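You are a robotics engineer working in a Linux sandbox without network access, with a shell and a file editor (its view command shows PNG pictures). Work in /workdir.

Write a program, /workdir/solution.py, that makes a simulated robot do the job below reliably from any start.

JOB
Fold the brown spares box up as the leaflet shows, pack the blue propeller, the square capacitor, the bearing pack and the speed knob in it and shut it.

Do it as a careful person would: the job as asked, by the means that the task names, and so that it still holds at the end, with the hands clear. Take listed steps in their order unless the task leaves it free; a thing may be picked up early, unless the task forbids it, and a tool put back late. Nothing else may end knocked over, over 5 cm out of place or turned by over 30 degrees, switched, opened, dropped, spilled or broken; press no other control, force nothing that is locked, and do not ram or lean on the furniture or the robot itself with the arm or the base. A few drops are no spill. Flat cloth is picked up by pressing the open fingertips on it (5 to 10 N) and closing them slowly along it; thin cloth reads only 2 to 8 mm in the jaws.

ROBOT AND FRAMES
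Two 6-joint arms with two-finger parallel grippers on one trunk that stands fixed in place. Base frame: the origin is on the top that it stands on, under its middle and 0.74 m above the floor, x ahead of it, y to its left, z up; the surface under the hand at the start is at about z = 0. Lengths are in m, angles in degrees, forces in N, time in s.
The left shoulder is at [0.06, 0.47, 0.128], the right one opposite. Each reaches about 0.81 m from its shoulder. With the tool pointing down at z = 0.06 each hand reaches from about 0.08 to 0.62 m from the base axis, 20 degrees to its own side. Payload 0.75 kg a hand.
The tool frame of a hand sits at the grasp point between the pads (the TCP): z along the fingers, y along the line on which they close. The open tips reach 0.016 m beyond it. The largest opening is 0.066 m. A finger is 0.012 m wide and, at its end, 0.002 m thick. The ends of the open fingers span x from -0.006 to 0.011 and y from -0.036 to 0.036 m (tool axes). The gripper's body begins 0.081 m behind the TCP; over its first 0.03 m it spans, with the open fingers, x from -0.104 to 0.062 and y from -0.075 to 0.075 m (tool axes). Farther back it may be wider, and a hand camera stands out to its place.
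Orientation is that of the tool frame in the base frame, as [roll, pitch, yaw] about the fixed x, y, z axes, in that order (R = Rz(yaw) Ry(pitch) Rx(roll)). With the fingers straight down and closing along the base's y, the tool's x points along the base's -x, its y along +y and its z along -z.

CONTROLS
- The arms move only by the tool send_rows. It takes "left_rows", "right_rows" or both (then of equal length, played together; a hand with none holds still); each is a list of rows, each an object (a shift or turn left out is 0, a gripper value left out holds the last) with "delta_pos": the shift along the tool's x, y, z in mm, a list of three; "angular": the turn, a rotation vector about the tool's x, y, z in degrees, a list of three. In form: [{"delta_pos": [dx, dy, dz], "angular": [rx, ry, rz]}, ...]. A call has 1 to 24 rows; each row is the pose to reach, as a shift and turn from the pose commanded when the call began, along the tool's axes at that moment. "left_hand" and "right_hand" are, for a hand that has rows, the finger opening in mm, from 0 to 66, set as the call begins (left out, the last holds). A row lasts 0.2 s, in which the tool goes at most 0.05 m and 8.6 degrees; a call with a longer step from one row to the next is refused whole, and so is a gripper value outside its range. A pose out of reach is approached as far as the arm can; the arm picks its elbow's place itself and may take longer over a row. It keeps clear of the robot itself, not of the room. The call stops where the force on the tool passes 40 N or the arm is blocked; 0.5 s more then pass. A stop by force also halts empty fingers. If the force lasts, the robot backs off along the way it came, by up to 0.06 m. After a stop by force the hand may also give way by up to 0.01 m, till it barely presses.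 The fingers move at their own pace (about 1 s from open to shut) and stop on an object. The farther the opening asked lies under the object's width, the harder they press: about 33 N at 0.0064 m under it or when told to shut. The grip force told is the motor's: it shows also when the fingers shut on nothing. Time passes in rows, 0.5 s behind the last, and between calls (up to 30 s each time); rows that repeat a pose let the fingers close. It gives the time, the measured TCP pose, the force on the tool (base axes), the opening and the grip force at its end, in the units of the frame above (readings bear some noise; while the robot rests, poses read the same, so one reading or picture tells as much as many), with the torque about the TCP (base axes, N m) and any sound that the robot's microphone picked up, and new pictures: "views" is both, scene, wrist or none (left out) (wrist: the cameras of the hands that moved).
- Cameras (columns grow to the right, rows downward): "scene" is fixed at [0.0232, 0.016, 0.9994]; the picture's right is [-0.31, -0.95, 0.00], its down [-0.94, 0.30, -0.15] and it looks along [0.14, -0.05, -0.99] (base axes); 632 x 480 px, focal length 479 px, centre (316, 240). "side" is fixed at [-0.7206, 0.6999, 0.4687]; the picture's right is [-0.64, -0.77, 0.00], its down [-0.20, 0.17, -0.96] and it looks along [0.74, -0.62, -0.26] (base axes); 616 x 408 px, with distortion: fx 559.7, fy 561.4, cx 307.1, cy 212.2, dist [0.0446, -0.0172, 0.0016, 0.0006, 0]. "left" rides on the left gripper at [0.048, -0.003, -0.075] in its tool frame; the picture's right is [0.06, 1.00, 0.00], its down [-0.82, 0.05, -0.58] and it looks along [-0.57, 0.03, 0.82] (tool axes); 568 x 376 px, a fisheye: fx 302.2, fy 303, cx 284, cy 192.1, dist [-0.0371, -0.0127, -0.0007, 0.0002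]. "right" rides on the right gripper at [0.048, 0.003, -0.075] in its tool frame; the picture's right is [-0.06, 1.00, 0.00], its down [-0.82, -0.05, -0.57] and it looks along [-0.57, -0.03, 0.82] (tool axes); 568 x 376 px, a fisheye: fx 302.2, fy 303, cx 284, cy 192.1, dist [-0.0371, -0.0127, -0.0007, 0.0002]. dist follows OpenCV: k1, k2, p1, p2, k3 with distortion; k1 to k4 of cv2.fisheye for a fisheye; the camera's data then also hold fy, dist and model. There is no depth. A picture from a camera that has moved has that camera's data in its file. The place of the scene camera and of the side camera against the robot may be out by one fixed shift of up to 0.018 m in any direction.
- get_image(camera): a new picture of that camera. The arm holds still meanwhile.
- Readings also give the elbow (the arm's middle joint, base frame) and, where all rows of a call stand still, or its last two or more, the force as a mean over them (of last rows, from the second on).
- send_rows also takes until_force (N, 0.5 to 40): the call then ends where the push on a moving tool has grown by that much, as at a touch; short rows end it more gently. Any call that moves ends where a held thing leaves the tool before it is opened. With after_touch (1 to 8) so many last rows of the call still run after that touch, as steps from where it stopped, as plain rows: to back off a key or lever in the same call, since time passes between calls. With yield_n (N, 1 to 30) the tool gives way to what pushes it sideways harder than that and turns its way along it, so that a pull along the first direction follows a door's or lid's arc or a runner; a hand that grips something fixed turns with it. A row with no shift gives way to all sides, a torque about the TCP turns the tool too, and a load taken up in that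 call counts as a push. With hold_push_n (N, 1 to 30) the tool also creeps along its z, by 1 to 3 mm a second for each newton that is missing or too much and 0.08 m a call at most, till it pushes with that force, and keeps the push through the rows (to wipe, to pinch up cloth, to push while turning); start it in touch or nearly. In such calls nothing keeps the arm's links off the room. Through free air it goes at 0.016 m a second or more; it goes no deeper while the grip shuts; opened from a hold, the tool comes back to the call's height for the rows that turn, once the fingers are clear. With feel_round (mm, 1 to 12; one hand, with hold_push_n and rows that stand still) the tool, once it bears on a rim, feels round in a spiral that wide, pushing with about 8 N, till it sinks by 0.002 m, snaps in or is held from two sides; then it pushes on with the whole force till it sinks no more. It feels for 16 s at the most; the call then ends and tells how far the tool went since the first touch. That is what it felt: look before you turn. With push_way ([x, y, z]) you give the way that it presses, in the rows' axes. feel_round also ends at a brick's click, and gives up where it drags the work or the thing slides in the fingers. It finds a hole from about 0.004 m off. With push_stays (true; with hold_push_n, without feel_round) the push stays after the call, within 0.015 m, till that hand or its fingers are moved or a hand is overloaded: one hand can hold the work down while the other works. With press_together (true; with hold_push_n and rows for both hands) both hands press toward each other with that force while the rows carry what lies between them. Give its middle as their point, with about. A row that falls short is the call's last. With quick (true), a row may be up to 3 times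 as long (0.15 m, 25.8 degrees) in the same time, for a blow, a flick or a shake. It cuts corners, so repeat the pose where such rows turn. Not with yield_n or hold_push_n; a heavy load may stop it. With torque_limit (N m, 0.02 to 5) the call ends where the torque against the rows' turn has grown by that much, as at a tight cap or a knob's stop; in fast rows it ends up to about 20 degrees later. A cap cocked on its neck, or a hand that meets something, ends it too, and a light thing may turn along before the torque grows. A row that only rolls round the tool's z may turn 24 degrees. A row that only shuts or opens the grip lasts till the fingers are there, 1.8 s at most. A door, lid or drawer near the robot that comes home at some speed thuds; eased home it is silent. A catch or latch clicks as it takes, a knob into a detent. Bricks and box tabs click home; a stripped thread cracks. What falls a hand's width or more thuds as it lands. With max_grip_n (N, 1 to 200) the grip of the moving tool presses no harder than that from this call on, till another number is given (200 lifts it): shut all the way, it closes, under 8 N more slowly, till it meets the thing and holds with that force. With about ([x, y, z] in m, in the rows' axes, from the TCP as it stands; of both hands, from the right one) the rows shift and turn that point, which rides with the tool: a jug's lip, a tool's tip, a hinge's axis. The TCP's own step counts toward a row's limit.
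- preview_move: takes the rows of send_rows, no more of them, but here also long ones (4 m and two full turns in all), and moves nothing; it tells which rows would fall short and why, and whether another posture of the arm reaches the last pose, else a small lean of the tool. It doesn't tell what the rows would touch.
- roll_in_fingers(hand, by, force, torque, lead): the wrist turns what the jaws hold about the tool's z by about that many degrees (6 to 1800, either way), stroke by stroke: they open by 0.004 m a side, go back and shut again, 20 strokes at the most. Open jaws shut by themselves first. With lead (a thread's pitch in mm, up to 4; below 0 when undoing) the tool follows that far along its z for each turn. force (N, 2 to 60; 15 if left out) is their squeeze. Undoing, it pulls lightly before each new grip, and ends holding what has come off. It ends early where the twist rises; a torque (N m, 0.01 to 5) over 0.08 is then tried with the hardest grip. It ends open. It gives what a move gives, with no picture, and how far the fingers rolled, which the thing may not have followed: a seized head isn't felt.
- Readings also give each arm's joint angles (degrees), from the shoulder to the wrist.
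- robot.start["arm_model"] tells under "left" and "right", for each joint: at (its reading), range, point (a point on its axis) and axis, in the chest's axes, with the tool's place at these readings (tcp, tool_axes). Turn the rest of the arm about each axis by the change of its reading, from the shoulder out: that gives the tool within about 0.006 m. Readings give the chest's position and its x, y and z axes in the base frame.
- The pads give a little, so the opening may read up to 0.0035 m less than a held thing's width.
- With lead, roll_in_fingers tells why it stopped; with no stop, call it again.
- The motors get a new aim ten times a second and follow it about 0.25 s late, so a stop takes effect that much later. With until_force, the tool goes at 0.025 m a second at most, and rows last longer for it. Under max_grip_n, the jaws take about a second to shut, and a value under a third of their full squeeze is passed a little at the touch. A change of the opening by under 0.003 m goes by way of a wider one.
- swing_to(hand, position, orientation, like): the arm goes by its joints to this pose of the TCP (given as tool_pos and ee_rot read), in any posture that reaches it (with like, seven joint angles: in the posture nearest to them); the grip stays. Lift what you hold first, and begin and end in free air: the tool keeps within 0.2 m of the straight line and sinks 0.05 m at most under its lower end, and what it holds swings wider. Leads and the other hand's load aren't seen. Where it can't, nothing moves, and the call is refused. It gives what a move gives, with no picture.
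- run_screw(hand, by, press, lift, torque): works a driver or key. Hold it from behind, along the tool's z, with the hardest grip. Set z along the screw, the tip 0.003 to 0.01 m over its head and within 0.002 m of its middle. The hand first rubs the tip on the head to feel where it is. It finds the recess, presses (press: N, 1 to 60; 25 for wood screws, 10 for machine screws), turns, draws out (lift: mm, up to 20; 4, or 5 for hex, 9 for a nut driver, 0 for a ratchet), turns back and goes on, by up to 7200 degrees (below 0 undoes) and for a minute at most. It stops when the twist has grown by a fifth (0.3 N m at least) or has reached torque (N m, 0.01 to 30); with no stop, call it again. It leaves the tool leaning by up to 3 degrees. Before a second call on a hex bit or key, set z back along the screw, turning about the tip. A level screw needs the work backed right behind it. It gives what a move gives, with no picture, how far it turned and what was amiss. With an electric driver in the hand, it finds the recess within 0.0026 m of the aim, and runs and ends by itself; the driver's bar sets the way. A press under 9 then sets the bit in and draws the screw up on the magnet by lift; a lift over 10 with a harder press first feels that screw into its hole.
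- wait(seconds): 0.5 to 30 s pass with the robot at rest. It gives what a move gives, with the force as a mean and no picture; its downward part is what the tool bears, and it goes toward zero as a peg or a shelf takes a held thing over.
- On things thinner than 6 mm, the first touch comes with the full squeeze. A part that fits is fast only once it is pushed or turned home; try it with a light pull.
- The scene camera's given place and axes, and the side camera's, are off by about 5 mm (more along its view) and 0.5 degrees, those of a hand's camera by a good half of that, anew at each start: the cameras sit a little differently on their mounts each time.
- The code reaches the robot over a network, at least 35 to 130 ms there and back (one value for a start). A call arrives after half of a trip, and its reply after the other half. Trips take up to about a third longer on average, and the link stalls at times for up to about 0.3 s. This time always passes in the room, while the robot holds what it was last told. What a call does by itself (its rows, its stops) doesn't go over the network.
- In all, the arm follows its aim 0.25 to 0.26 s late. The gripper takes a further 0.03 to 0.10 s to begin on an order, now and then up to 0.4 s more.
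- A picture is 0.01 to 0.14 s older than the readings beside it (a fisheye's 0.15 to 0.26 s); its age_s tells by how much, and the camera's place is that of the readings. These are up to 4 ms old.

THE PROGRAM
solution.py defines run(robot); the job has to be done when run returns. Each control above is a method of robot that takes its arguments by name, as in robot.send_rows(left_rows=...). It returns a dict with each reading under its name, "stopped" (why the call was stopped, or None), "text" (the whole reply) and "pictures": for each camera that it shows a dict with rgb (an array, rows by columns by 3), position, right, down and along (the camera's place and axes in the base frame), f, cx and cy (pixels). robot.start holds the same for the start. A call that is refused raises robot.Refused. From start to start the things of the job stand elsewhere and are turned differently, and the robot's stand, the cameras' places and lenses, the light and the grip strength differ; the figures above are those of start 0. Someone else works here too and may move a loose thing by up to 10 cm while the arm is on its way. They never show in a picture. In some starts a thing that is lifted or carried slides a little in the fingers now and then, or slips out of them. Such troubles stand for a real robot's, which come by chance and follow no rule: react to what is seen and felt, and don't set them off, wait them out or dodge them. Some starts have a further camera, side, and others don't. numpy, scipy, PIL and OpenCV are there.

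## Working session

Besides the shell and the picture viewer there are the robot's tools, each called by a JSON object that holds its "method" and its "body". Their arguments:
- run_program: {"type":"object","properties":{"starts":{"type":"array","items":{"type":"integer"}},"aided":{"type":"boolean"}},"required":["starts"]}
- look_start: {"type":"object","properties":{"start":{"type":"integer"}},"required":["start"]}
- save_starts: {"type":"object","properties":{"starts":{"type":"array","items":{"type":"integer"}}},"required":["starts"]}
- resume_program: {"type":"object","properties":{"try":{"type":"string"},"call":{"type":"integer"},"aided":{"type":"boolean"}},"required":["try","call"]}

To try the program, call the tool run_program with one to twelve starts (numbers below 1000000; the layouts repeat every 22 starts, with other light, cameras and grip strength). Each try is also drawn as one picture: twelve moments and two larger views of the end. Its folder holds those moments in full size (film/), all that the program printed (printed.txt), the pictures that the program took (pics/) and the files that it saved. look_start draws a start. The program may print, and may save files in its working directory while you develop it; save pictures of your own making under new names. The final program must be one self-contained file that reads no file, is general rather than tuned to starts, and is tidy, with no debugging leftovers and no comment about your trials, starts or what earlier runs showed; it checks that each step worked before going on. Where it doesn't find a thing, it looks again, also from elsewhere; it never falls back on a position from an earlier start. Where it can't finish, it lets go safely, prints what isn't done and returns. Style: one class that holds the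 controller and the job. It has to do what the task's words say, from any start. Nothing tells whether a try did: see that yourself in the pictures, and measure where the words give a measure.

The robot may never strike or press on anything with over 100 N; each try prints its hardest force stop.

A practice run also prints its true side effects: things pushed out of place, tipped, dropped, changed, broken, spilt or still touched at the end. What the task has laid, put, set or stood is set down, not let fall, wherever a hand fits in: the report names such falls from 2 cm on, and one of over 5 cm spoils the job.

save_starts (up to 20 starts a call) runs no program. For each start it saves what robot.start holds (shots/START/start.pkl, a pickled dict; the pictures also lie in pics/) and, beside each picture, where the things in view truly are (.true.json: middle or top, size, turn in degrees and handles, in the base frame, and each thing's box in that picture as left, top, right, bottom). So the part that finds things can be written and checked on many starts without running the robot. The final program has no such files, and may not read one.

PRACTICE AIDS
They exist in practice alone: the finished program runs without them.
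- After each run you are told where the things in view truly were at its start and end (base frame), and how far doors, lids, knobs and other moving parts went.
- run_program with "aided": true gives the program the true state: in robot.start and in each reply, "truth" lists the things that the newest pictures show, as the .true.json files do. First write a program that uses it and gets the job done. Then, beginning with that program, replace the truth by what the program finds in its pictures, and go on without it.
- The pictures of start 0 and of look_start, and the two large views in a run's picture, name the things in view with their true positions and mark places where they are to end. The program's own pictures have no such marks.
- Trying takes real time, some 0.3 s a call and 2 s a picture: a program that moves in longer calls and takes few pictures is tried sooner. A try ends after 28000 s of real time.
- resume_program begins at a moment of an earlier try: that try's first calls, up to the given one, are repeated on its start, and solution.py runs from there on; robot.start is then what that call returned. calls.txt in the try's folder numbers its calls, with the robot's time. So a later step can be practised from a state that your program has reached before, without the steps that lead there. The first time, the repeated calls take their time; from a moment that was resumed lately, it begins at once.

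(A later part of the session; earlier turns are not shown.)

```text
truly, parts that move: brown spares box lid flap turns from 90 (shut) to 0 (open) degrees: 0 at the start, -17.2 to 127.1 on the way, 84.9 at the end; brown spares box lid turns from 90 (shut) to 0 (open) degrees: 0 at the start, -2.7 to 94.7 on the way, 94.7 at the end; brown spares box right lid wing turns from 90 (shut) to 0 (open) degrees: 0 at the start, -0.1 to 153.9 on the way, 91.2 at the end; brown spares box right front ear turns from 90 (shut) to 0 (open) degrees: -0 at the start, -8.3 to 160 on the way, 89.6 at the end; brown spares box left lid wing turns from 90 (shut) to 0 (open) degrees: 0 at the start, 0 to 155.2 on the way, 92 at the end; brown spares box left back ear turns from 90 (shut) to 0 (open) degrees: 0 at the start, -11.3 to 157.9 on the way, 90.6 at the end; brown spares box back wall turns from 90 (shut) to 0 (open) degrees: -0 at the start, -0.4 to 90.7 on the way, 87.6 at the end; brown spares box right back ear turns from 90 (shut) to 0 (open) degrees: 0 at the start, -8.3 to 156.6 on the way, 90.6 at the end

start 220: the program ran to its end; ended at 1477 s after 986 calls; force stops 0; side effects: none; picture: runs/134_start220/film.png
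truly, at the start (base frame, m): brown spares box middle [0.204, -0.107, 0.002], turned 149.0 degrees; blue propeller middle [0.322, 0.23, 0.01], turned -120.0 degrees; brown spares box inside top [0.203, -0.108, 0.003], turned 149.0 degrees; square capacitor middle [0.122, 0.152, 0.009], turned -96.0 degrees; bearing pack middle [0.186, 0.192, 0.009], turned 98.0 degrees; speed knob middle [0.267, 0.121, 0.009], turned -122.0 degrees; brown spares box wall top middle [0.271, 0.005, 0.002], turned to -0.0 degrees (shut 90.0, open 0.0); brown spares box inner wall middle [0.285, 0.028, 0.002], turned to 0.0 degrees (shut 90.0, open 0.0); brown spares box front wall middle [0.257, -0.018, 0.002], turned to -0.0 degrees (shut 90.0, open 0.0); brown spares box left front ear middle [0.352, -0.073, 0.002], turned to -0.0 degrees (shut 90.0, open 0.0); brown spares box right front ear middle [0.163, 0.04, 0.002], turned to -0.0 degrees (shut 90.0, open 0.0); brown spares box left side middle [0.299, -0.164, 0.002], turned to 0.0 degrees (shut 90.0, open 0.0); brown spares box right side middle [0.109, -0.05, 0.002], turned to 0.0 degrees (shut 90.0, open 0.0); leaflet middle [0.497, -0.153, 0.133], turned -86.0 degrees; brown spares box back wall middle [0.151, -0.195, 0.002], turned to -0.0 degrees (shut 90.0, open 0.0); brown spares box left back ear middle [0.246, -0.252, 0.002], turned to 0.0 degrees (shut 90.0, open 0.0)
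truly, at the end (base frame, m): brown spares box middle [0.189, 0.035, 0.002], turned 179.0 degrees; blue propeller middle [0.159, 0.029, 0.013], turned -4.0 degrees; brown spares box inside top [0.189, 0.033, 0.003], turned 179.0 degrees; square capacitor middle [0.244, 0.058, 0.012], turned -1.0 degrees; bearing pack middle [0.239, 0.008, 0.012], turned 177.0 degrees; speed knob middle [0.192, 0.08, 0.012], turned -123.0 degrees; marker pen middle [0.53, 0.4, 0.009], turned -78.0 degrees; brown spares box wall top middle [0.191, 0.111, 0.05], turned to 90.9 degrees (shut 90.0, open 0.0); leaflet middle [0.497, -0.153, 0.133], turned -86.0 degrees; brown spares box left front ear middle [0.248, 0.11, 0.026], turned to 89.6 degrees (shut 90.0, open 0.0); brown spares box front wall middle [0.191, 0.114, 0.026], turned to 89.4 degrees (shut 90.0, open 0.0); brown spares box inner wall middle [0.191, 0.107, 0.026], turned to 88.3 degrees (shut 90.0, open 0.0); brown spares box lid flap middle [0.191, 0.103, 0.023], turned to 84.7 degrees (shut 90.0, open 0.0); brown spares box right front ear middle [0.133, 0.112, 0.026], turned to 89.6 degrees (shut 90.0, open 0.0); desk calendar middle [0.61, 0.26, 0.065], turned -98.0 degrees; brown spares box left back ear middle [0.247, -0.042, 0.026], turned to 89.4 degrees (shut 90.0, open 0.0)
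truly, parts that move: brown spares box wall top turns from 90 (shut) to 0 (open) degrees: -0 at the start, -0.1 to 98.6 on the way, 90.9 at the end; brown spares box inner wall turns from 90 (shut) to 0 (open) degrees: 0 at the start, 0 to 110.9 on the way, 88.3 at the end; brown spares box front wall turns from 90 (shut) to 0 (open) degrees: -0 at the start, -0.1 to 90.5 on the way, 89.4 at the end; brown spares box left front ear turns from 90 (shut) to 0 (open) degrees: -0 at the start, -9.4 to 158.7 on the way, 89.6 at the end; brown spares box right front ear turns from 90 (shut) to 0 (open) degrees: -0 at the start, -13.6 to 158.8 on the way, 89.6 at the end; brown spares box left side turns from 90 (shut) to 0 (open) degrees: 0 at the start, 0 to 139.1 on the way, 89.7 at the end; brown spares box right side turns from 90 (shut) to 0 (open) degrees: 0 at the start, 0 to 141 on the way, 89.7 at the end; brown spares box back wall turns from 90 (shut) to 0 (open) degrees: -0 at the start, -0.3 to 90.7 on the way, 87.5 at the end

start 221: the program ran to its end; ended at 1604 s after 1028 calls; force stops 0; side effects: none; picture: runs/134_start221/film.png
truly, at the start (base frame, m): brown spares box middle [0.144, -0.188, 0.002], turned 152.0 degrees; blue propeller middle [0.243, 0.142, 0.01], turned -120.0 degrees; brown spares box inside top [0.143, -0.189, 0.003], turned 152.0 degrees; square capacitor middle [0.121, 0.18, 0.009], turned 133.0 degrees; bearing pack middle [0.348, 0.28, 0.009], turned -13.0 degrees; speed knob middle [0.238, 0.242, 0.009], turned 93.0 degrees; leaflet middle [0.502, -0.131, 0.133], turned -76.0 degrees; brown spares box left front ear middle [0.291, -0.146, 0.002], turned to -0.0 degrees (shut 90.0, open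 0.0); brown spares box inner wall middle [0.218, -0.048, 0.002], turned to 0.0 degrees (shut 90.0, open 0.0); brown spares box wall top middle [0.205, -0.072, 0.002], turned to -0.0 degrees (shut 90.0, open 0.0); brown spares box front wall middle [0.192, -0.096, 0.002], turned to -0.0 degrees (shut 90.0, open 0.0); brown spares box left side middle [0.242, -0.239, 0.002], turned to 0.0 degrees (shut 90.0, open 0.0); brown spares box right front ear middle [0.095, -0.043, 0.002], turned to -0.0 degrees (shut 90.0, open 0.0); desk calendar middle [0.61, 0.21, 0.065], turned -98.0 degrees; brown spares box right side middle [0.046, -0.136, 0.002], turned to 0.0 degrees (shut 90.0, open 0.0); marker pen middle [0.53, 0.35, 0.009], turned -78.0 degrees
truly, at the end (base frame, m): brown spares box middle [0.19, 0.031, 0.002], turned 179.0 degrees; blue propeller middle [0.161, 0.028, 0.013], turned -2.0 degrees; brown spares box inside top [0.19, 0.029, 0.003], turned 179.0 degrees; square capacitor middle [0.244, 0.053, 0.012], turned 178.0 degrees; bearing pack middle [0.241, 0.004, 0.012], turned 177.0 degrees; speed knob middle [0.194, 0.075, 0.012], turned 93.0 degrees; marker pen middle [0.53, 0.35, 0.009], turned -78.0 degrees; brown spares box wall top middle [0.191, 0.107, 0.05], turned to 90.7 degrees (shut 90.0, open 0.0); brown spares box left front ear middle [0.249, 0.105, 0.026], turned to 89.6 degrees (shut 90.0, open 0.0); brown spares box front wall middle [0.191, 0.11, 0.026], turned to 89.4 degrees (shut 90.0, open 0.0); brown spares box inner wall middle [0.191, 0.103, 0.026], turned to 88.4 degrees (shut 90.0, open 0.0); leaflet middle [0.502, -0.131, 0.133], turned -76.0 degrees; brown spares box lid flap middle [0.191, 0.098, 0.024], turned to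 84.8 degrees (shut 90.0, open 0.0); brown spares box right front ear middle [0.134, 0.108, 0.026], turned to 89.6 degrees (shut 90.0, open 0.0); desk calendar middle [0.61, 0.21, 0.065], turned -98.0 degrees; brown spares box left back ear middle [0.248, -0.047, 0.026], turned to 89.4 degrees (shut 90.0, open 0.0)
truly, parts that move: brown spares box left front ear turns from 90 (shut) to 0 (open) degrees: -0 at the start, -10 to 159.2 on the way, 89.6 at the end; brown spares box inner wall turns from 90 (shut) to 0 (open) degrees: 0 at the start, 0 to 108.9 on the way, 88.4 at the end; brown spares box wall top turns from 90 (shut) to 0 (open) degrees: -0 at the start, -0.2 to 98.7 on the way, 90.7 at the end; brown spares box front wall turns from 90 (shut) to 0 (open) degrees: -0 at the start, -0.1 to 90.6 on the way, 89.4 at the end; brown spares box left side turns from 90 (shut) to 0 (open) degrees: 0 at the start, 0 to 139.4 on the way, 89.6 at the end; brown spares box right front ear turns from 90 (shut) to 0 (open) degrees: -0 at the start, -10 to 159.1 on the way, 89.6 at the end; brown spares box right side turns from 90 (shut) to 0 (open) degrees: 0 at the start, 0 to 139.3 on the way, 89.6 at the end; brown spares box left back ear turns from 90 (shut) to 0 (open) degrees: 0 at the start, -10 to 158.4 on the way, 89.4 at the end
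Trying again, because the square capacitor is not between the fingers.

start 222: the program ran to its end; ended at 1486 s after 975 calls; force stops 0; side effects: none; picture: runs/134_start222/film.png
truly, at the start (base frame, m): brown spares box middle [0.233, -0.007, 0.002], turned -15.0 degrees; blue propeller middle [0.119, -0.202, 0.011], turned 91.0 degrees; brown spares box inside top [0.233, -0.006, 0.003], turned -15.0 degrees; square capacitor middle [0.235, -0.353, 0.009], turned -11.0 degrees; bearing pack middle [0.166, -0.294, 0.009], turned 126.0 degrees; speed knob middle [0.278, -0.294, 0.009], turned 113.0 degrees; brown spares box right side middle [0.34, -0.035, 0.002], turned to 0.0 degrees (shut 90.0, open 0.0); brown spares box back wall middle [0.259, 0.093, 0.002], turned to -0.0 degrees (shut 90.0, open 0.0); brown spares box front wall middle [0.206, -0.107, 0.002], turned to -0.0 degrees (shut 90.0, open 0.0); brown spares box right back ear middle [0.365, 0.064, 0.002], turned to 0.0 degrees (shut 90.0, open 0.0); brown spares box right front ear middle [0.313, -0.137, 0.002], turned to -0.0 degrees (shut 90.0, open 0.0); brown spares box wall top middle [0.2, -0.134, 0.002], turned to -0.0 degrees (shut 90.0, open 0.0); brown spares box left side middle [0.125, 0.021, 0.002], turned to 0.0 degrees (shut 90.0, open 0.0); brown spares box inner wall middle [0.193, -0.16, 0.002], turned to -0.0 degrees (shut 90.0, open 0.0); brown spares box left back ear middle [0.152, 0.12, 0.002], turned to 0.0 degrees (shut 90.0, open 0.0); brown spares box left front ear middle [0.099, -0.081, 0.002], turned to -0.0 degrees (shut 90.0, open 0.0)
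truly, at the end (base frame, m): brown spares box middle [0.184, -0.03, 0.002], turned 4.0 degrees; blue propeller middle [0.156, -0.032, 0.013], turned -3.0 degrees; brown spares box inside top [0.184, -0.029, 0.003], turned 4.0 degrees; square capacitor middle [0.239, -0.052, 0.012], turned -177.0 degrees; bearing pack middle [0.233, -0.003, 0.012], turned 4.0 degrees; speed knob middle [0.188, -0.076, 0.012], turned 115.0 degrees; brown spares box wall top middle [0.189, -0.106, 0.05], turned to 90.7 degrees (shut 90.0, open 0.0); brown spares box right front ear middle [0.246, -0.102, 0.026], turned to 89.6 degrees (shut 90.0, open 0.0); brown spares box front wall middle [0.189, -0.11, 0.026], turned to 89.4 degrees (shut 90.0, open 0.0); brown spares box inner wall middle [0.188, -0.102, 0.026], turned to 88.4 degrees (shut 90.0, open 0.0); brown spares box lid flap middle [0.188, -0.098, 0.024], turned to 85.1 degrees (shut 90.0, open 0.0); brown spares box left front ear middle [0.131, -0.11, 0.026], turned to 89.6 degrees (shut 90.0, open 0.0); brown spares box right back ear middle [0.238, 0.048, 0.026], turned to 91.9 degrees (shut 90.0, open 0.0); brown spares box back wall middle [0.179, 0.049, 0.026], turned to 87.8 degrees (shut 90.0, open 0.0)
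truly, parts that move: brown spares box right side turns from 90 (shut) to 0 (open) degrees: 0 at the start, 0 to 139.7 on the way, 89.8 at the end; brown spares box back wall turns from 90 (shut) to 0 (open) degrees: -0 at the start, -0.7 to 90.7 on the way, 87.8 at the end; brown spares box front wall turns from 90 (shut) to 0 (open) degrees: -0 at the start, -0.1 to 90.7 on the way, 89.4 at the end; brown spares box right back ear turns from 90 (shut) to 0 (open) degrees: 0 at the start, -10.8 to 157.1 on the way, 91.9 at the end; brown spares box right front ear turns from 90 (shut) to 0 (open) degrees: -0 at the start, -10.8 to 158.7 on the way, 89.6 at the end; brown spares box wall top turns from 90 (shut) to 0 (open) degrees: -0 at the start, -0.2 to 99 on the way, 90.7 at the end; brown spares box left side turns from 90 (shut) to 0 (open) degrees: 0 at the start, 0 to 140.6 on the way, 89.8 at the end; brown spares box inner wall turns from 90 (shut) to 0 (open) degrees: -0 at the start, -0 to 110.4 on the way, 88.4 at the end
Trying again, because the blue propeller is not between the fingers.

start 223: the program ran to its end; ended at 1642 s after 1070 calls; force stops 0; side effects: none; picture: runs/134_start223/film.png
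truly, at the start (base frame, m): brown spares box middle [0.156, 0.167, 0.002], turned 20.0 degrees; blue propeller middle [0.192, -0.207, 0.01], turned 17.0 degrees; brown spares box inside top [0.155, 0.168, 0.003], turned 20.0 degrees; square capacitor middle [0.078, -0.034, 0.009], turned -108.0 degrees; bearing pack middle [0.017, -0.24, 0.009], turned -179.0 degrees; speed knob middle [0.15, -0.309, 0.009], turned -156.0 degrees; brown spares box right front ear middle [0.295, 0.105, 0.002], turned to -0.0 degrees (shut 90.0, open 0.0); brown spares box inner wall middle [0.209, 0.018, 0.002], turned to 0.0 degrees (shut 90.0, open 0.0); brown spares box wall top middle [0.2, 0.044, 0.002], turned to -0.0 degrees (shut 90.0, open 0.0); brown spares box front wall middle [0.191, 0.069, 0.002], turned to -0.0 degrees (shut 90.0, open 0.0); brown spares box right side middle [0.26, 0.204, 0.002], turned to 0.0 degrees (shut 90.0, open 0.0); brown spares box left front ear middle [0.087, 0.03, 0.002], turned to -0.0 degrees (shut 90.0, open 0.0); brown spares box right back ear middle [0.225, 0.301, 0.002], turned to 0.0 degrees (shut 90.0, open 0.0); brown spares box left side middle [0.052, 0.129, 0.002], turned to 0.0 degrees (shut 90.0, open 0.0); brown spares box back wall middle [0.121, 0.264, 0.002], turned to -0.0 degrees (shut 90.0, open 0.0); brown spares box left back ear middle [0.017, 0.226, 0.002], turned to 0.0 degrees (shut 90.0, open 0.0)
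truly, at the end (base frame, m): brown spares box middle [0.185, -0.037, 0.002], turned 0.0 degrees; blue propeller middle [0.158, -0.035, 0.013], turned -5.0 degrees; brown spares box inside top [0.185, -0.035, 0.003], turned 0.0 degrees; square capacitor middle [0.241, -0.062, 0.012], turned 179.0 degrees; bearing pack middle [0.237, -0.014, 0.012], turned 179.0 degrees; speed knob middle [0.185, -0.084, 0.012], turned -154.0 degrees; brown spares box wall top middle [0.185, -0.113, 0.05], turned to 90.0 degrees (shut 90.0, open 0.0); brown spares box right front ear middle [0.243, -0.112, 0.026], turned to 89.6 degrees (shut 90.0, open 0.0); brown spares box front wall middle [0.186, -0.116, 0.026], turned to 89.4 degrees (shut 90.0, open 0.0); brown spares box inner wall middle [0.185, -0.109, 0.026], turned to 89.1 degrees (shut 90.0, open 0.0); brown spares box lid flap middle [0.185, -0.104, 0.024], turned to 85.1 degrees (shut 90.0, open 0.0); brown spares box left front ear middle [0.128, -0.113, 0.026], turned to 89.6 degrees (shut 90.0, open 0.0); brown spares box right back ear middle [0.244, 0.039, 0.026], turned to 91.7 degrees (shut 90.0, open 0.0); brown spares box back wall middle [0.184, 0.044, 0.026], turned to 87.8 degrees (shut 90.0, open 0.0)
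truly, parts that move: brown spares box right front ear turns from 90 (shut) to 0 (open) degrees: -0 at the start, -11.2 to 158.6 on the way, 89.6 at the end; brown spares box inner wall turns from 90 (shut) to 0 (open) degrees: 0 at the start, 0 to 110.6 on the way, 89.1 at the end; brown spares box wall top turns from 90 (shut) to 0 (open) degrees: -0 at the start, -0.2 to 98.2 on the way, 90 at the end; brown spares box front wall turns from 90 (shut) to 0 (open) degrees: -0 at the start, -0.1 to 90.4 on the way, 89.4 at the end; brown spares box right side turns from 90 (shut) to 0 (open) degrees: 0 at the start, 0 to 139.9 on the way, 89.8 at the end; brown spares box left front ear turns from 90 (shut) to 0 (open) degrees: -0 at the start, -12.5 to 158.3 on the way, 89.6 at the end; brown spares box right back ear turns from 90 (shut) to 0 (open) degrees: 0 at the start, -11.2 to 158.5 on the way, 91.7 at the end; brown spares box left side turns from 90 (shut) to 0 (open) degrees: 0 at the start, 0 to 140.5 on the way, 89.8 at the end
Trying again, because the square capacitor is not between the fingers.
```

```bash
cd /workdir; tools/fin2 134; cat runs/13[34]_*/printed.txt | cut -c1-90 | sort | uniq -c; tools/stops 134_start218 | cut -c1-250 | head -20; cmp solution.py dev/main_v10.py && echo v10; grep -nE "open\(|pickle|truth|imwrite|sys\.|/workdir" solution.py; python3 -m pyflakes solution.py 2>&1 | head
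```

```text
      1 Trying again, because stopped in row 1 (left hand): the force on the tool passed its limit
      3 Trying again, because the bearing pack is not between the fingers.
      1 Trying again, because the blue propeller has slipped out.
      2 Trying again, because the blue propeller is not between the fingers.
      1 Trying again, because the speed knob is not between the fingers.
      2 Trying again, because the square capacitor is not between the fingers.
860 t=1354.0: 1.2se 0.8sw 1.2se 0.2ge 0.1ge 0.3pr 3.7se 0.8sw 0.1ge 0.6pr 2.1se 0.8sw 0.1ge 1.3se 1.7se 1.0se
991 t=1518.1: 3.1se 0.8sw 1.2se 0.1ge 0.2ge 0.3pr 3.7se 0.9sw 0.1ge 0.5pr 2.0se 0.8sw 0.2ge 1.3se 1.7se 2.2se
1131 t=1728.5: 1.3se 3.9se 0.8sw 1.3se 0.1ge 0.1ge 4.2se 0.8sw 1.3se 0.1ge 0.1ge 4.0se 0.8sw 1.3se 3.6se 0.9sw
v10
python3.13: No module named pyflakes
```

View /workdir/view/a.png

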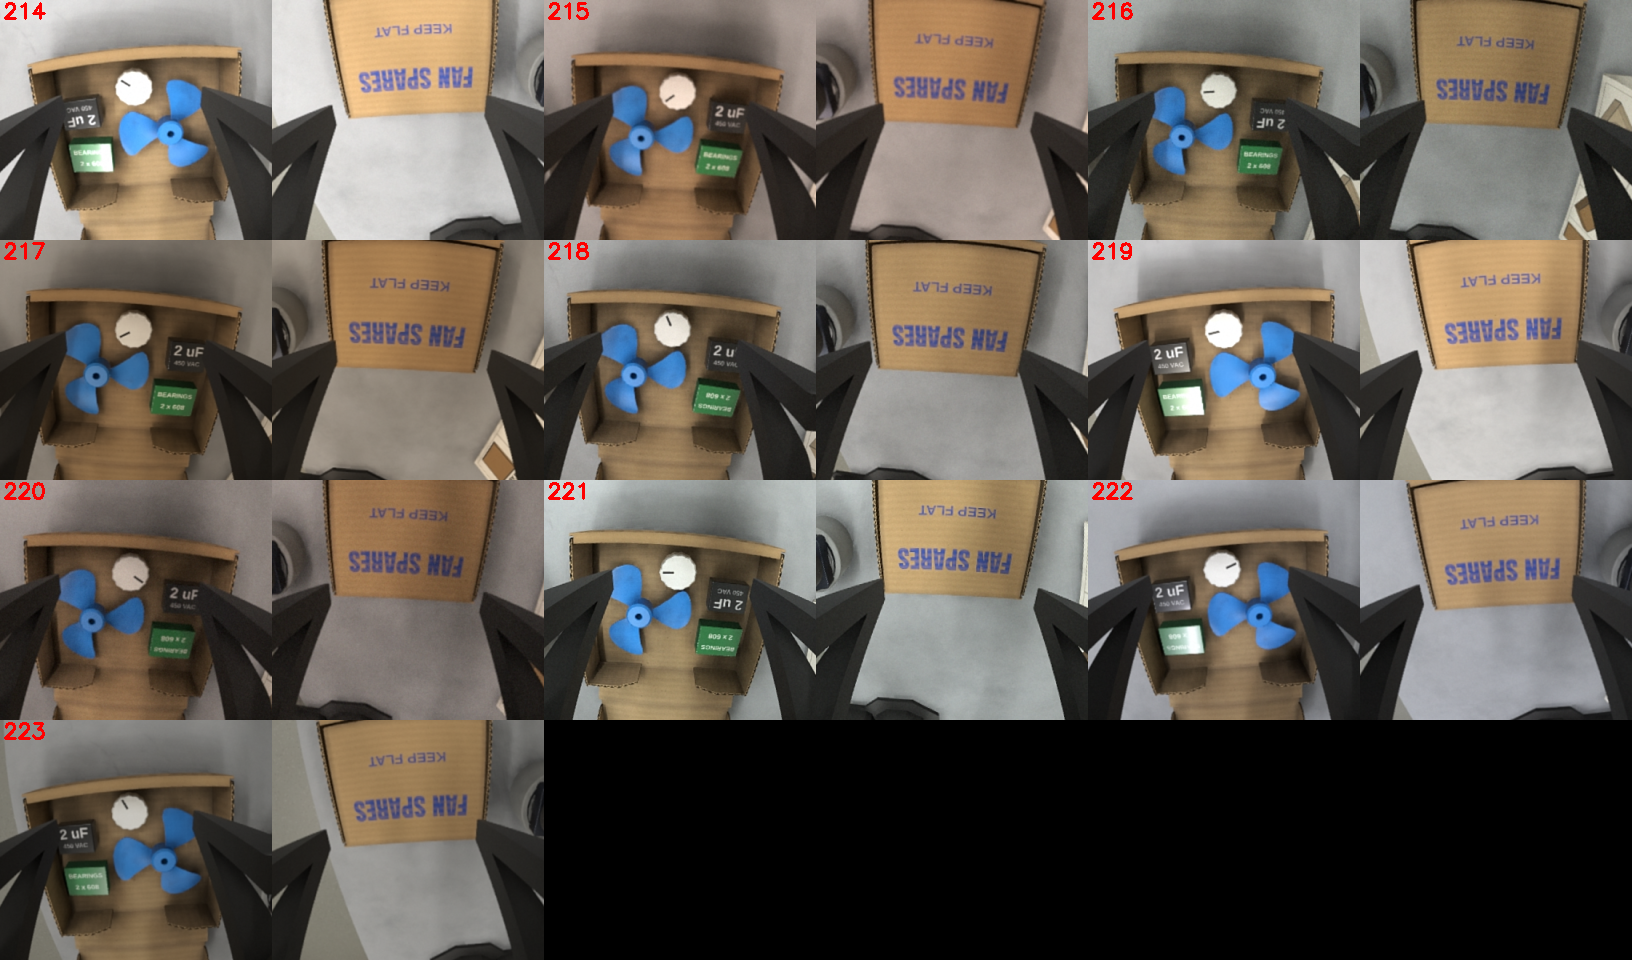

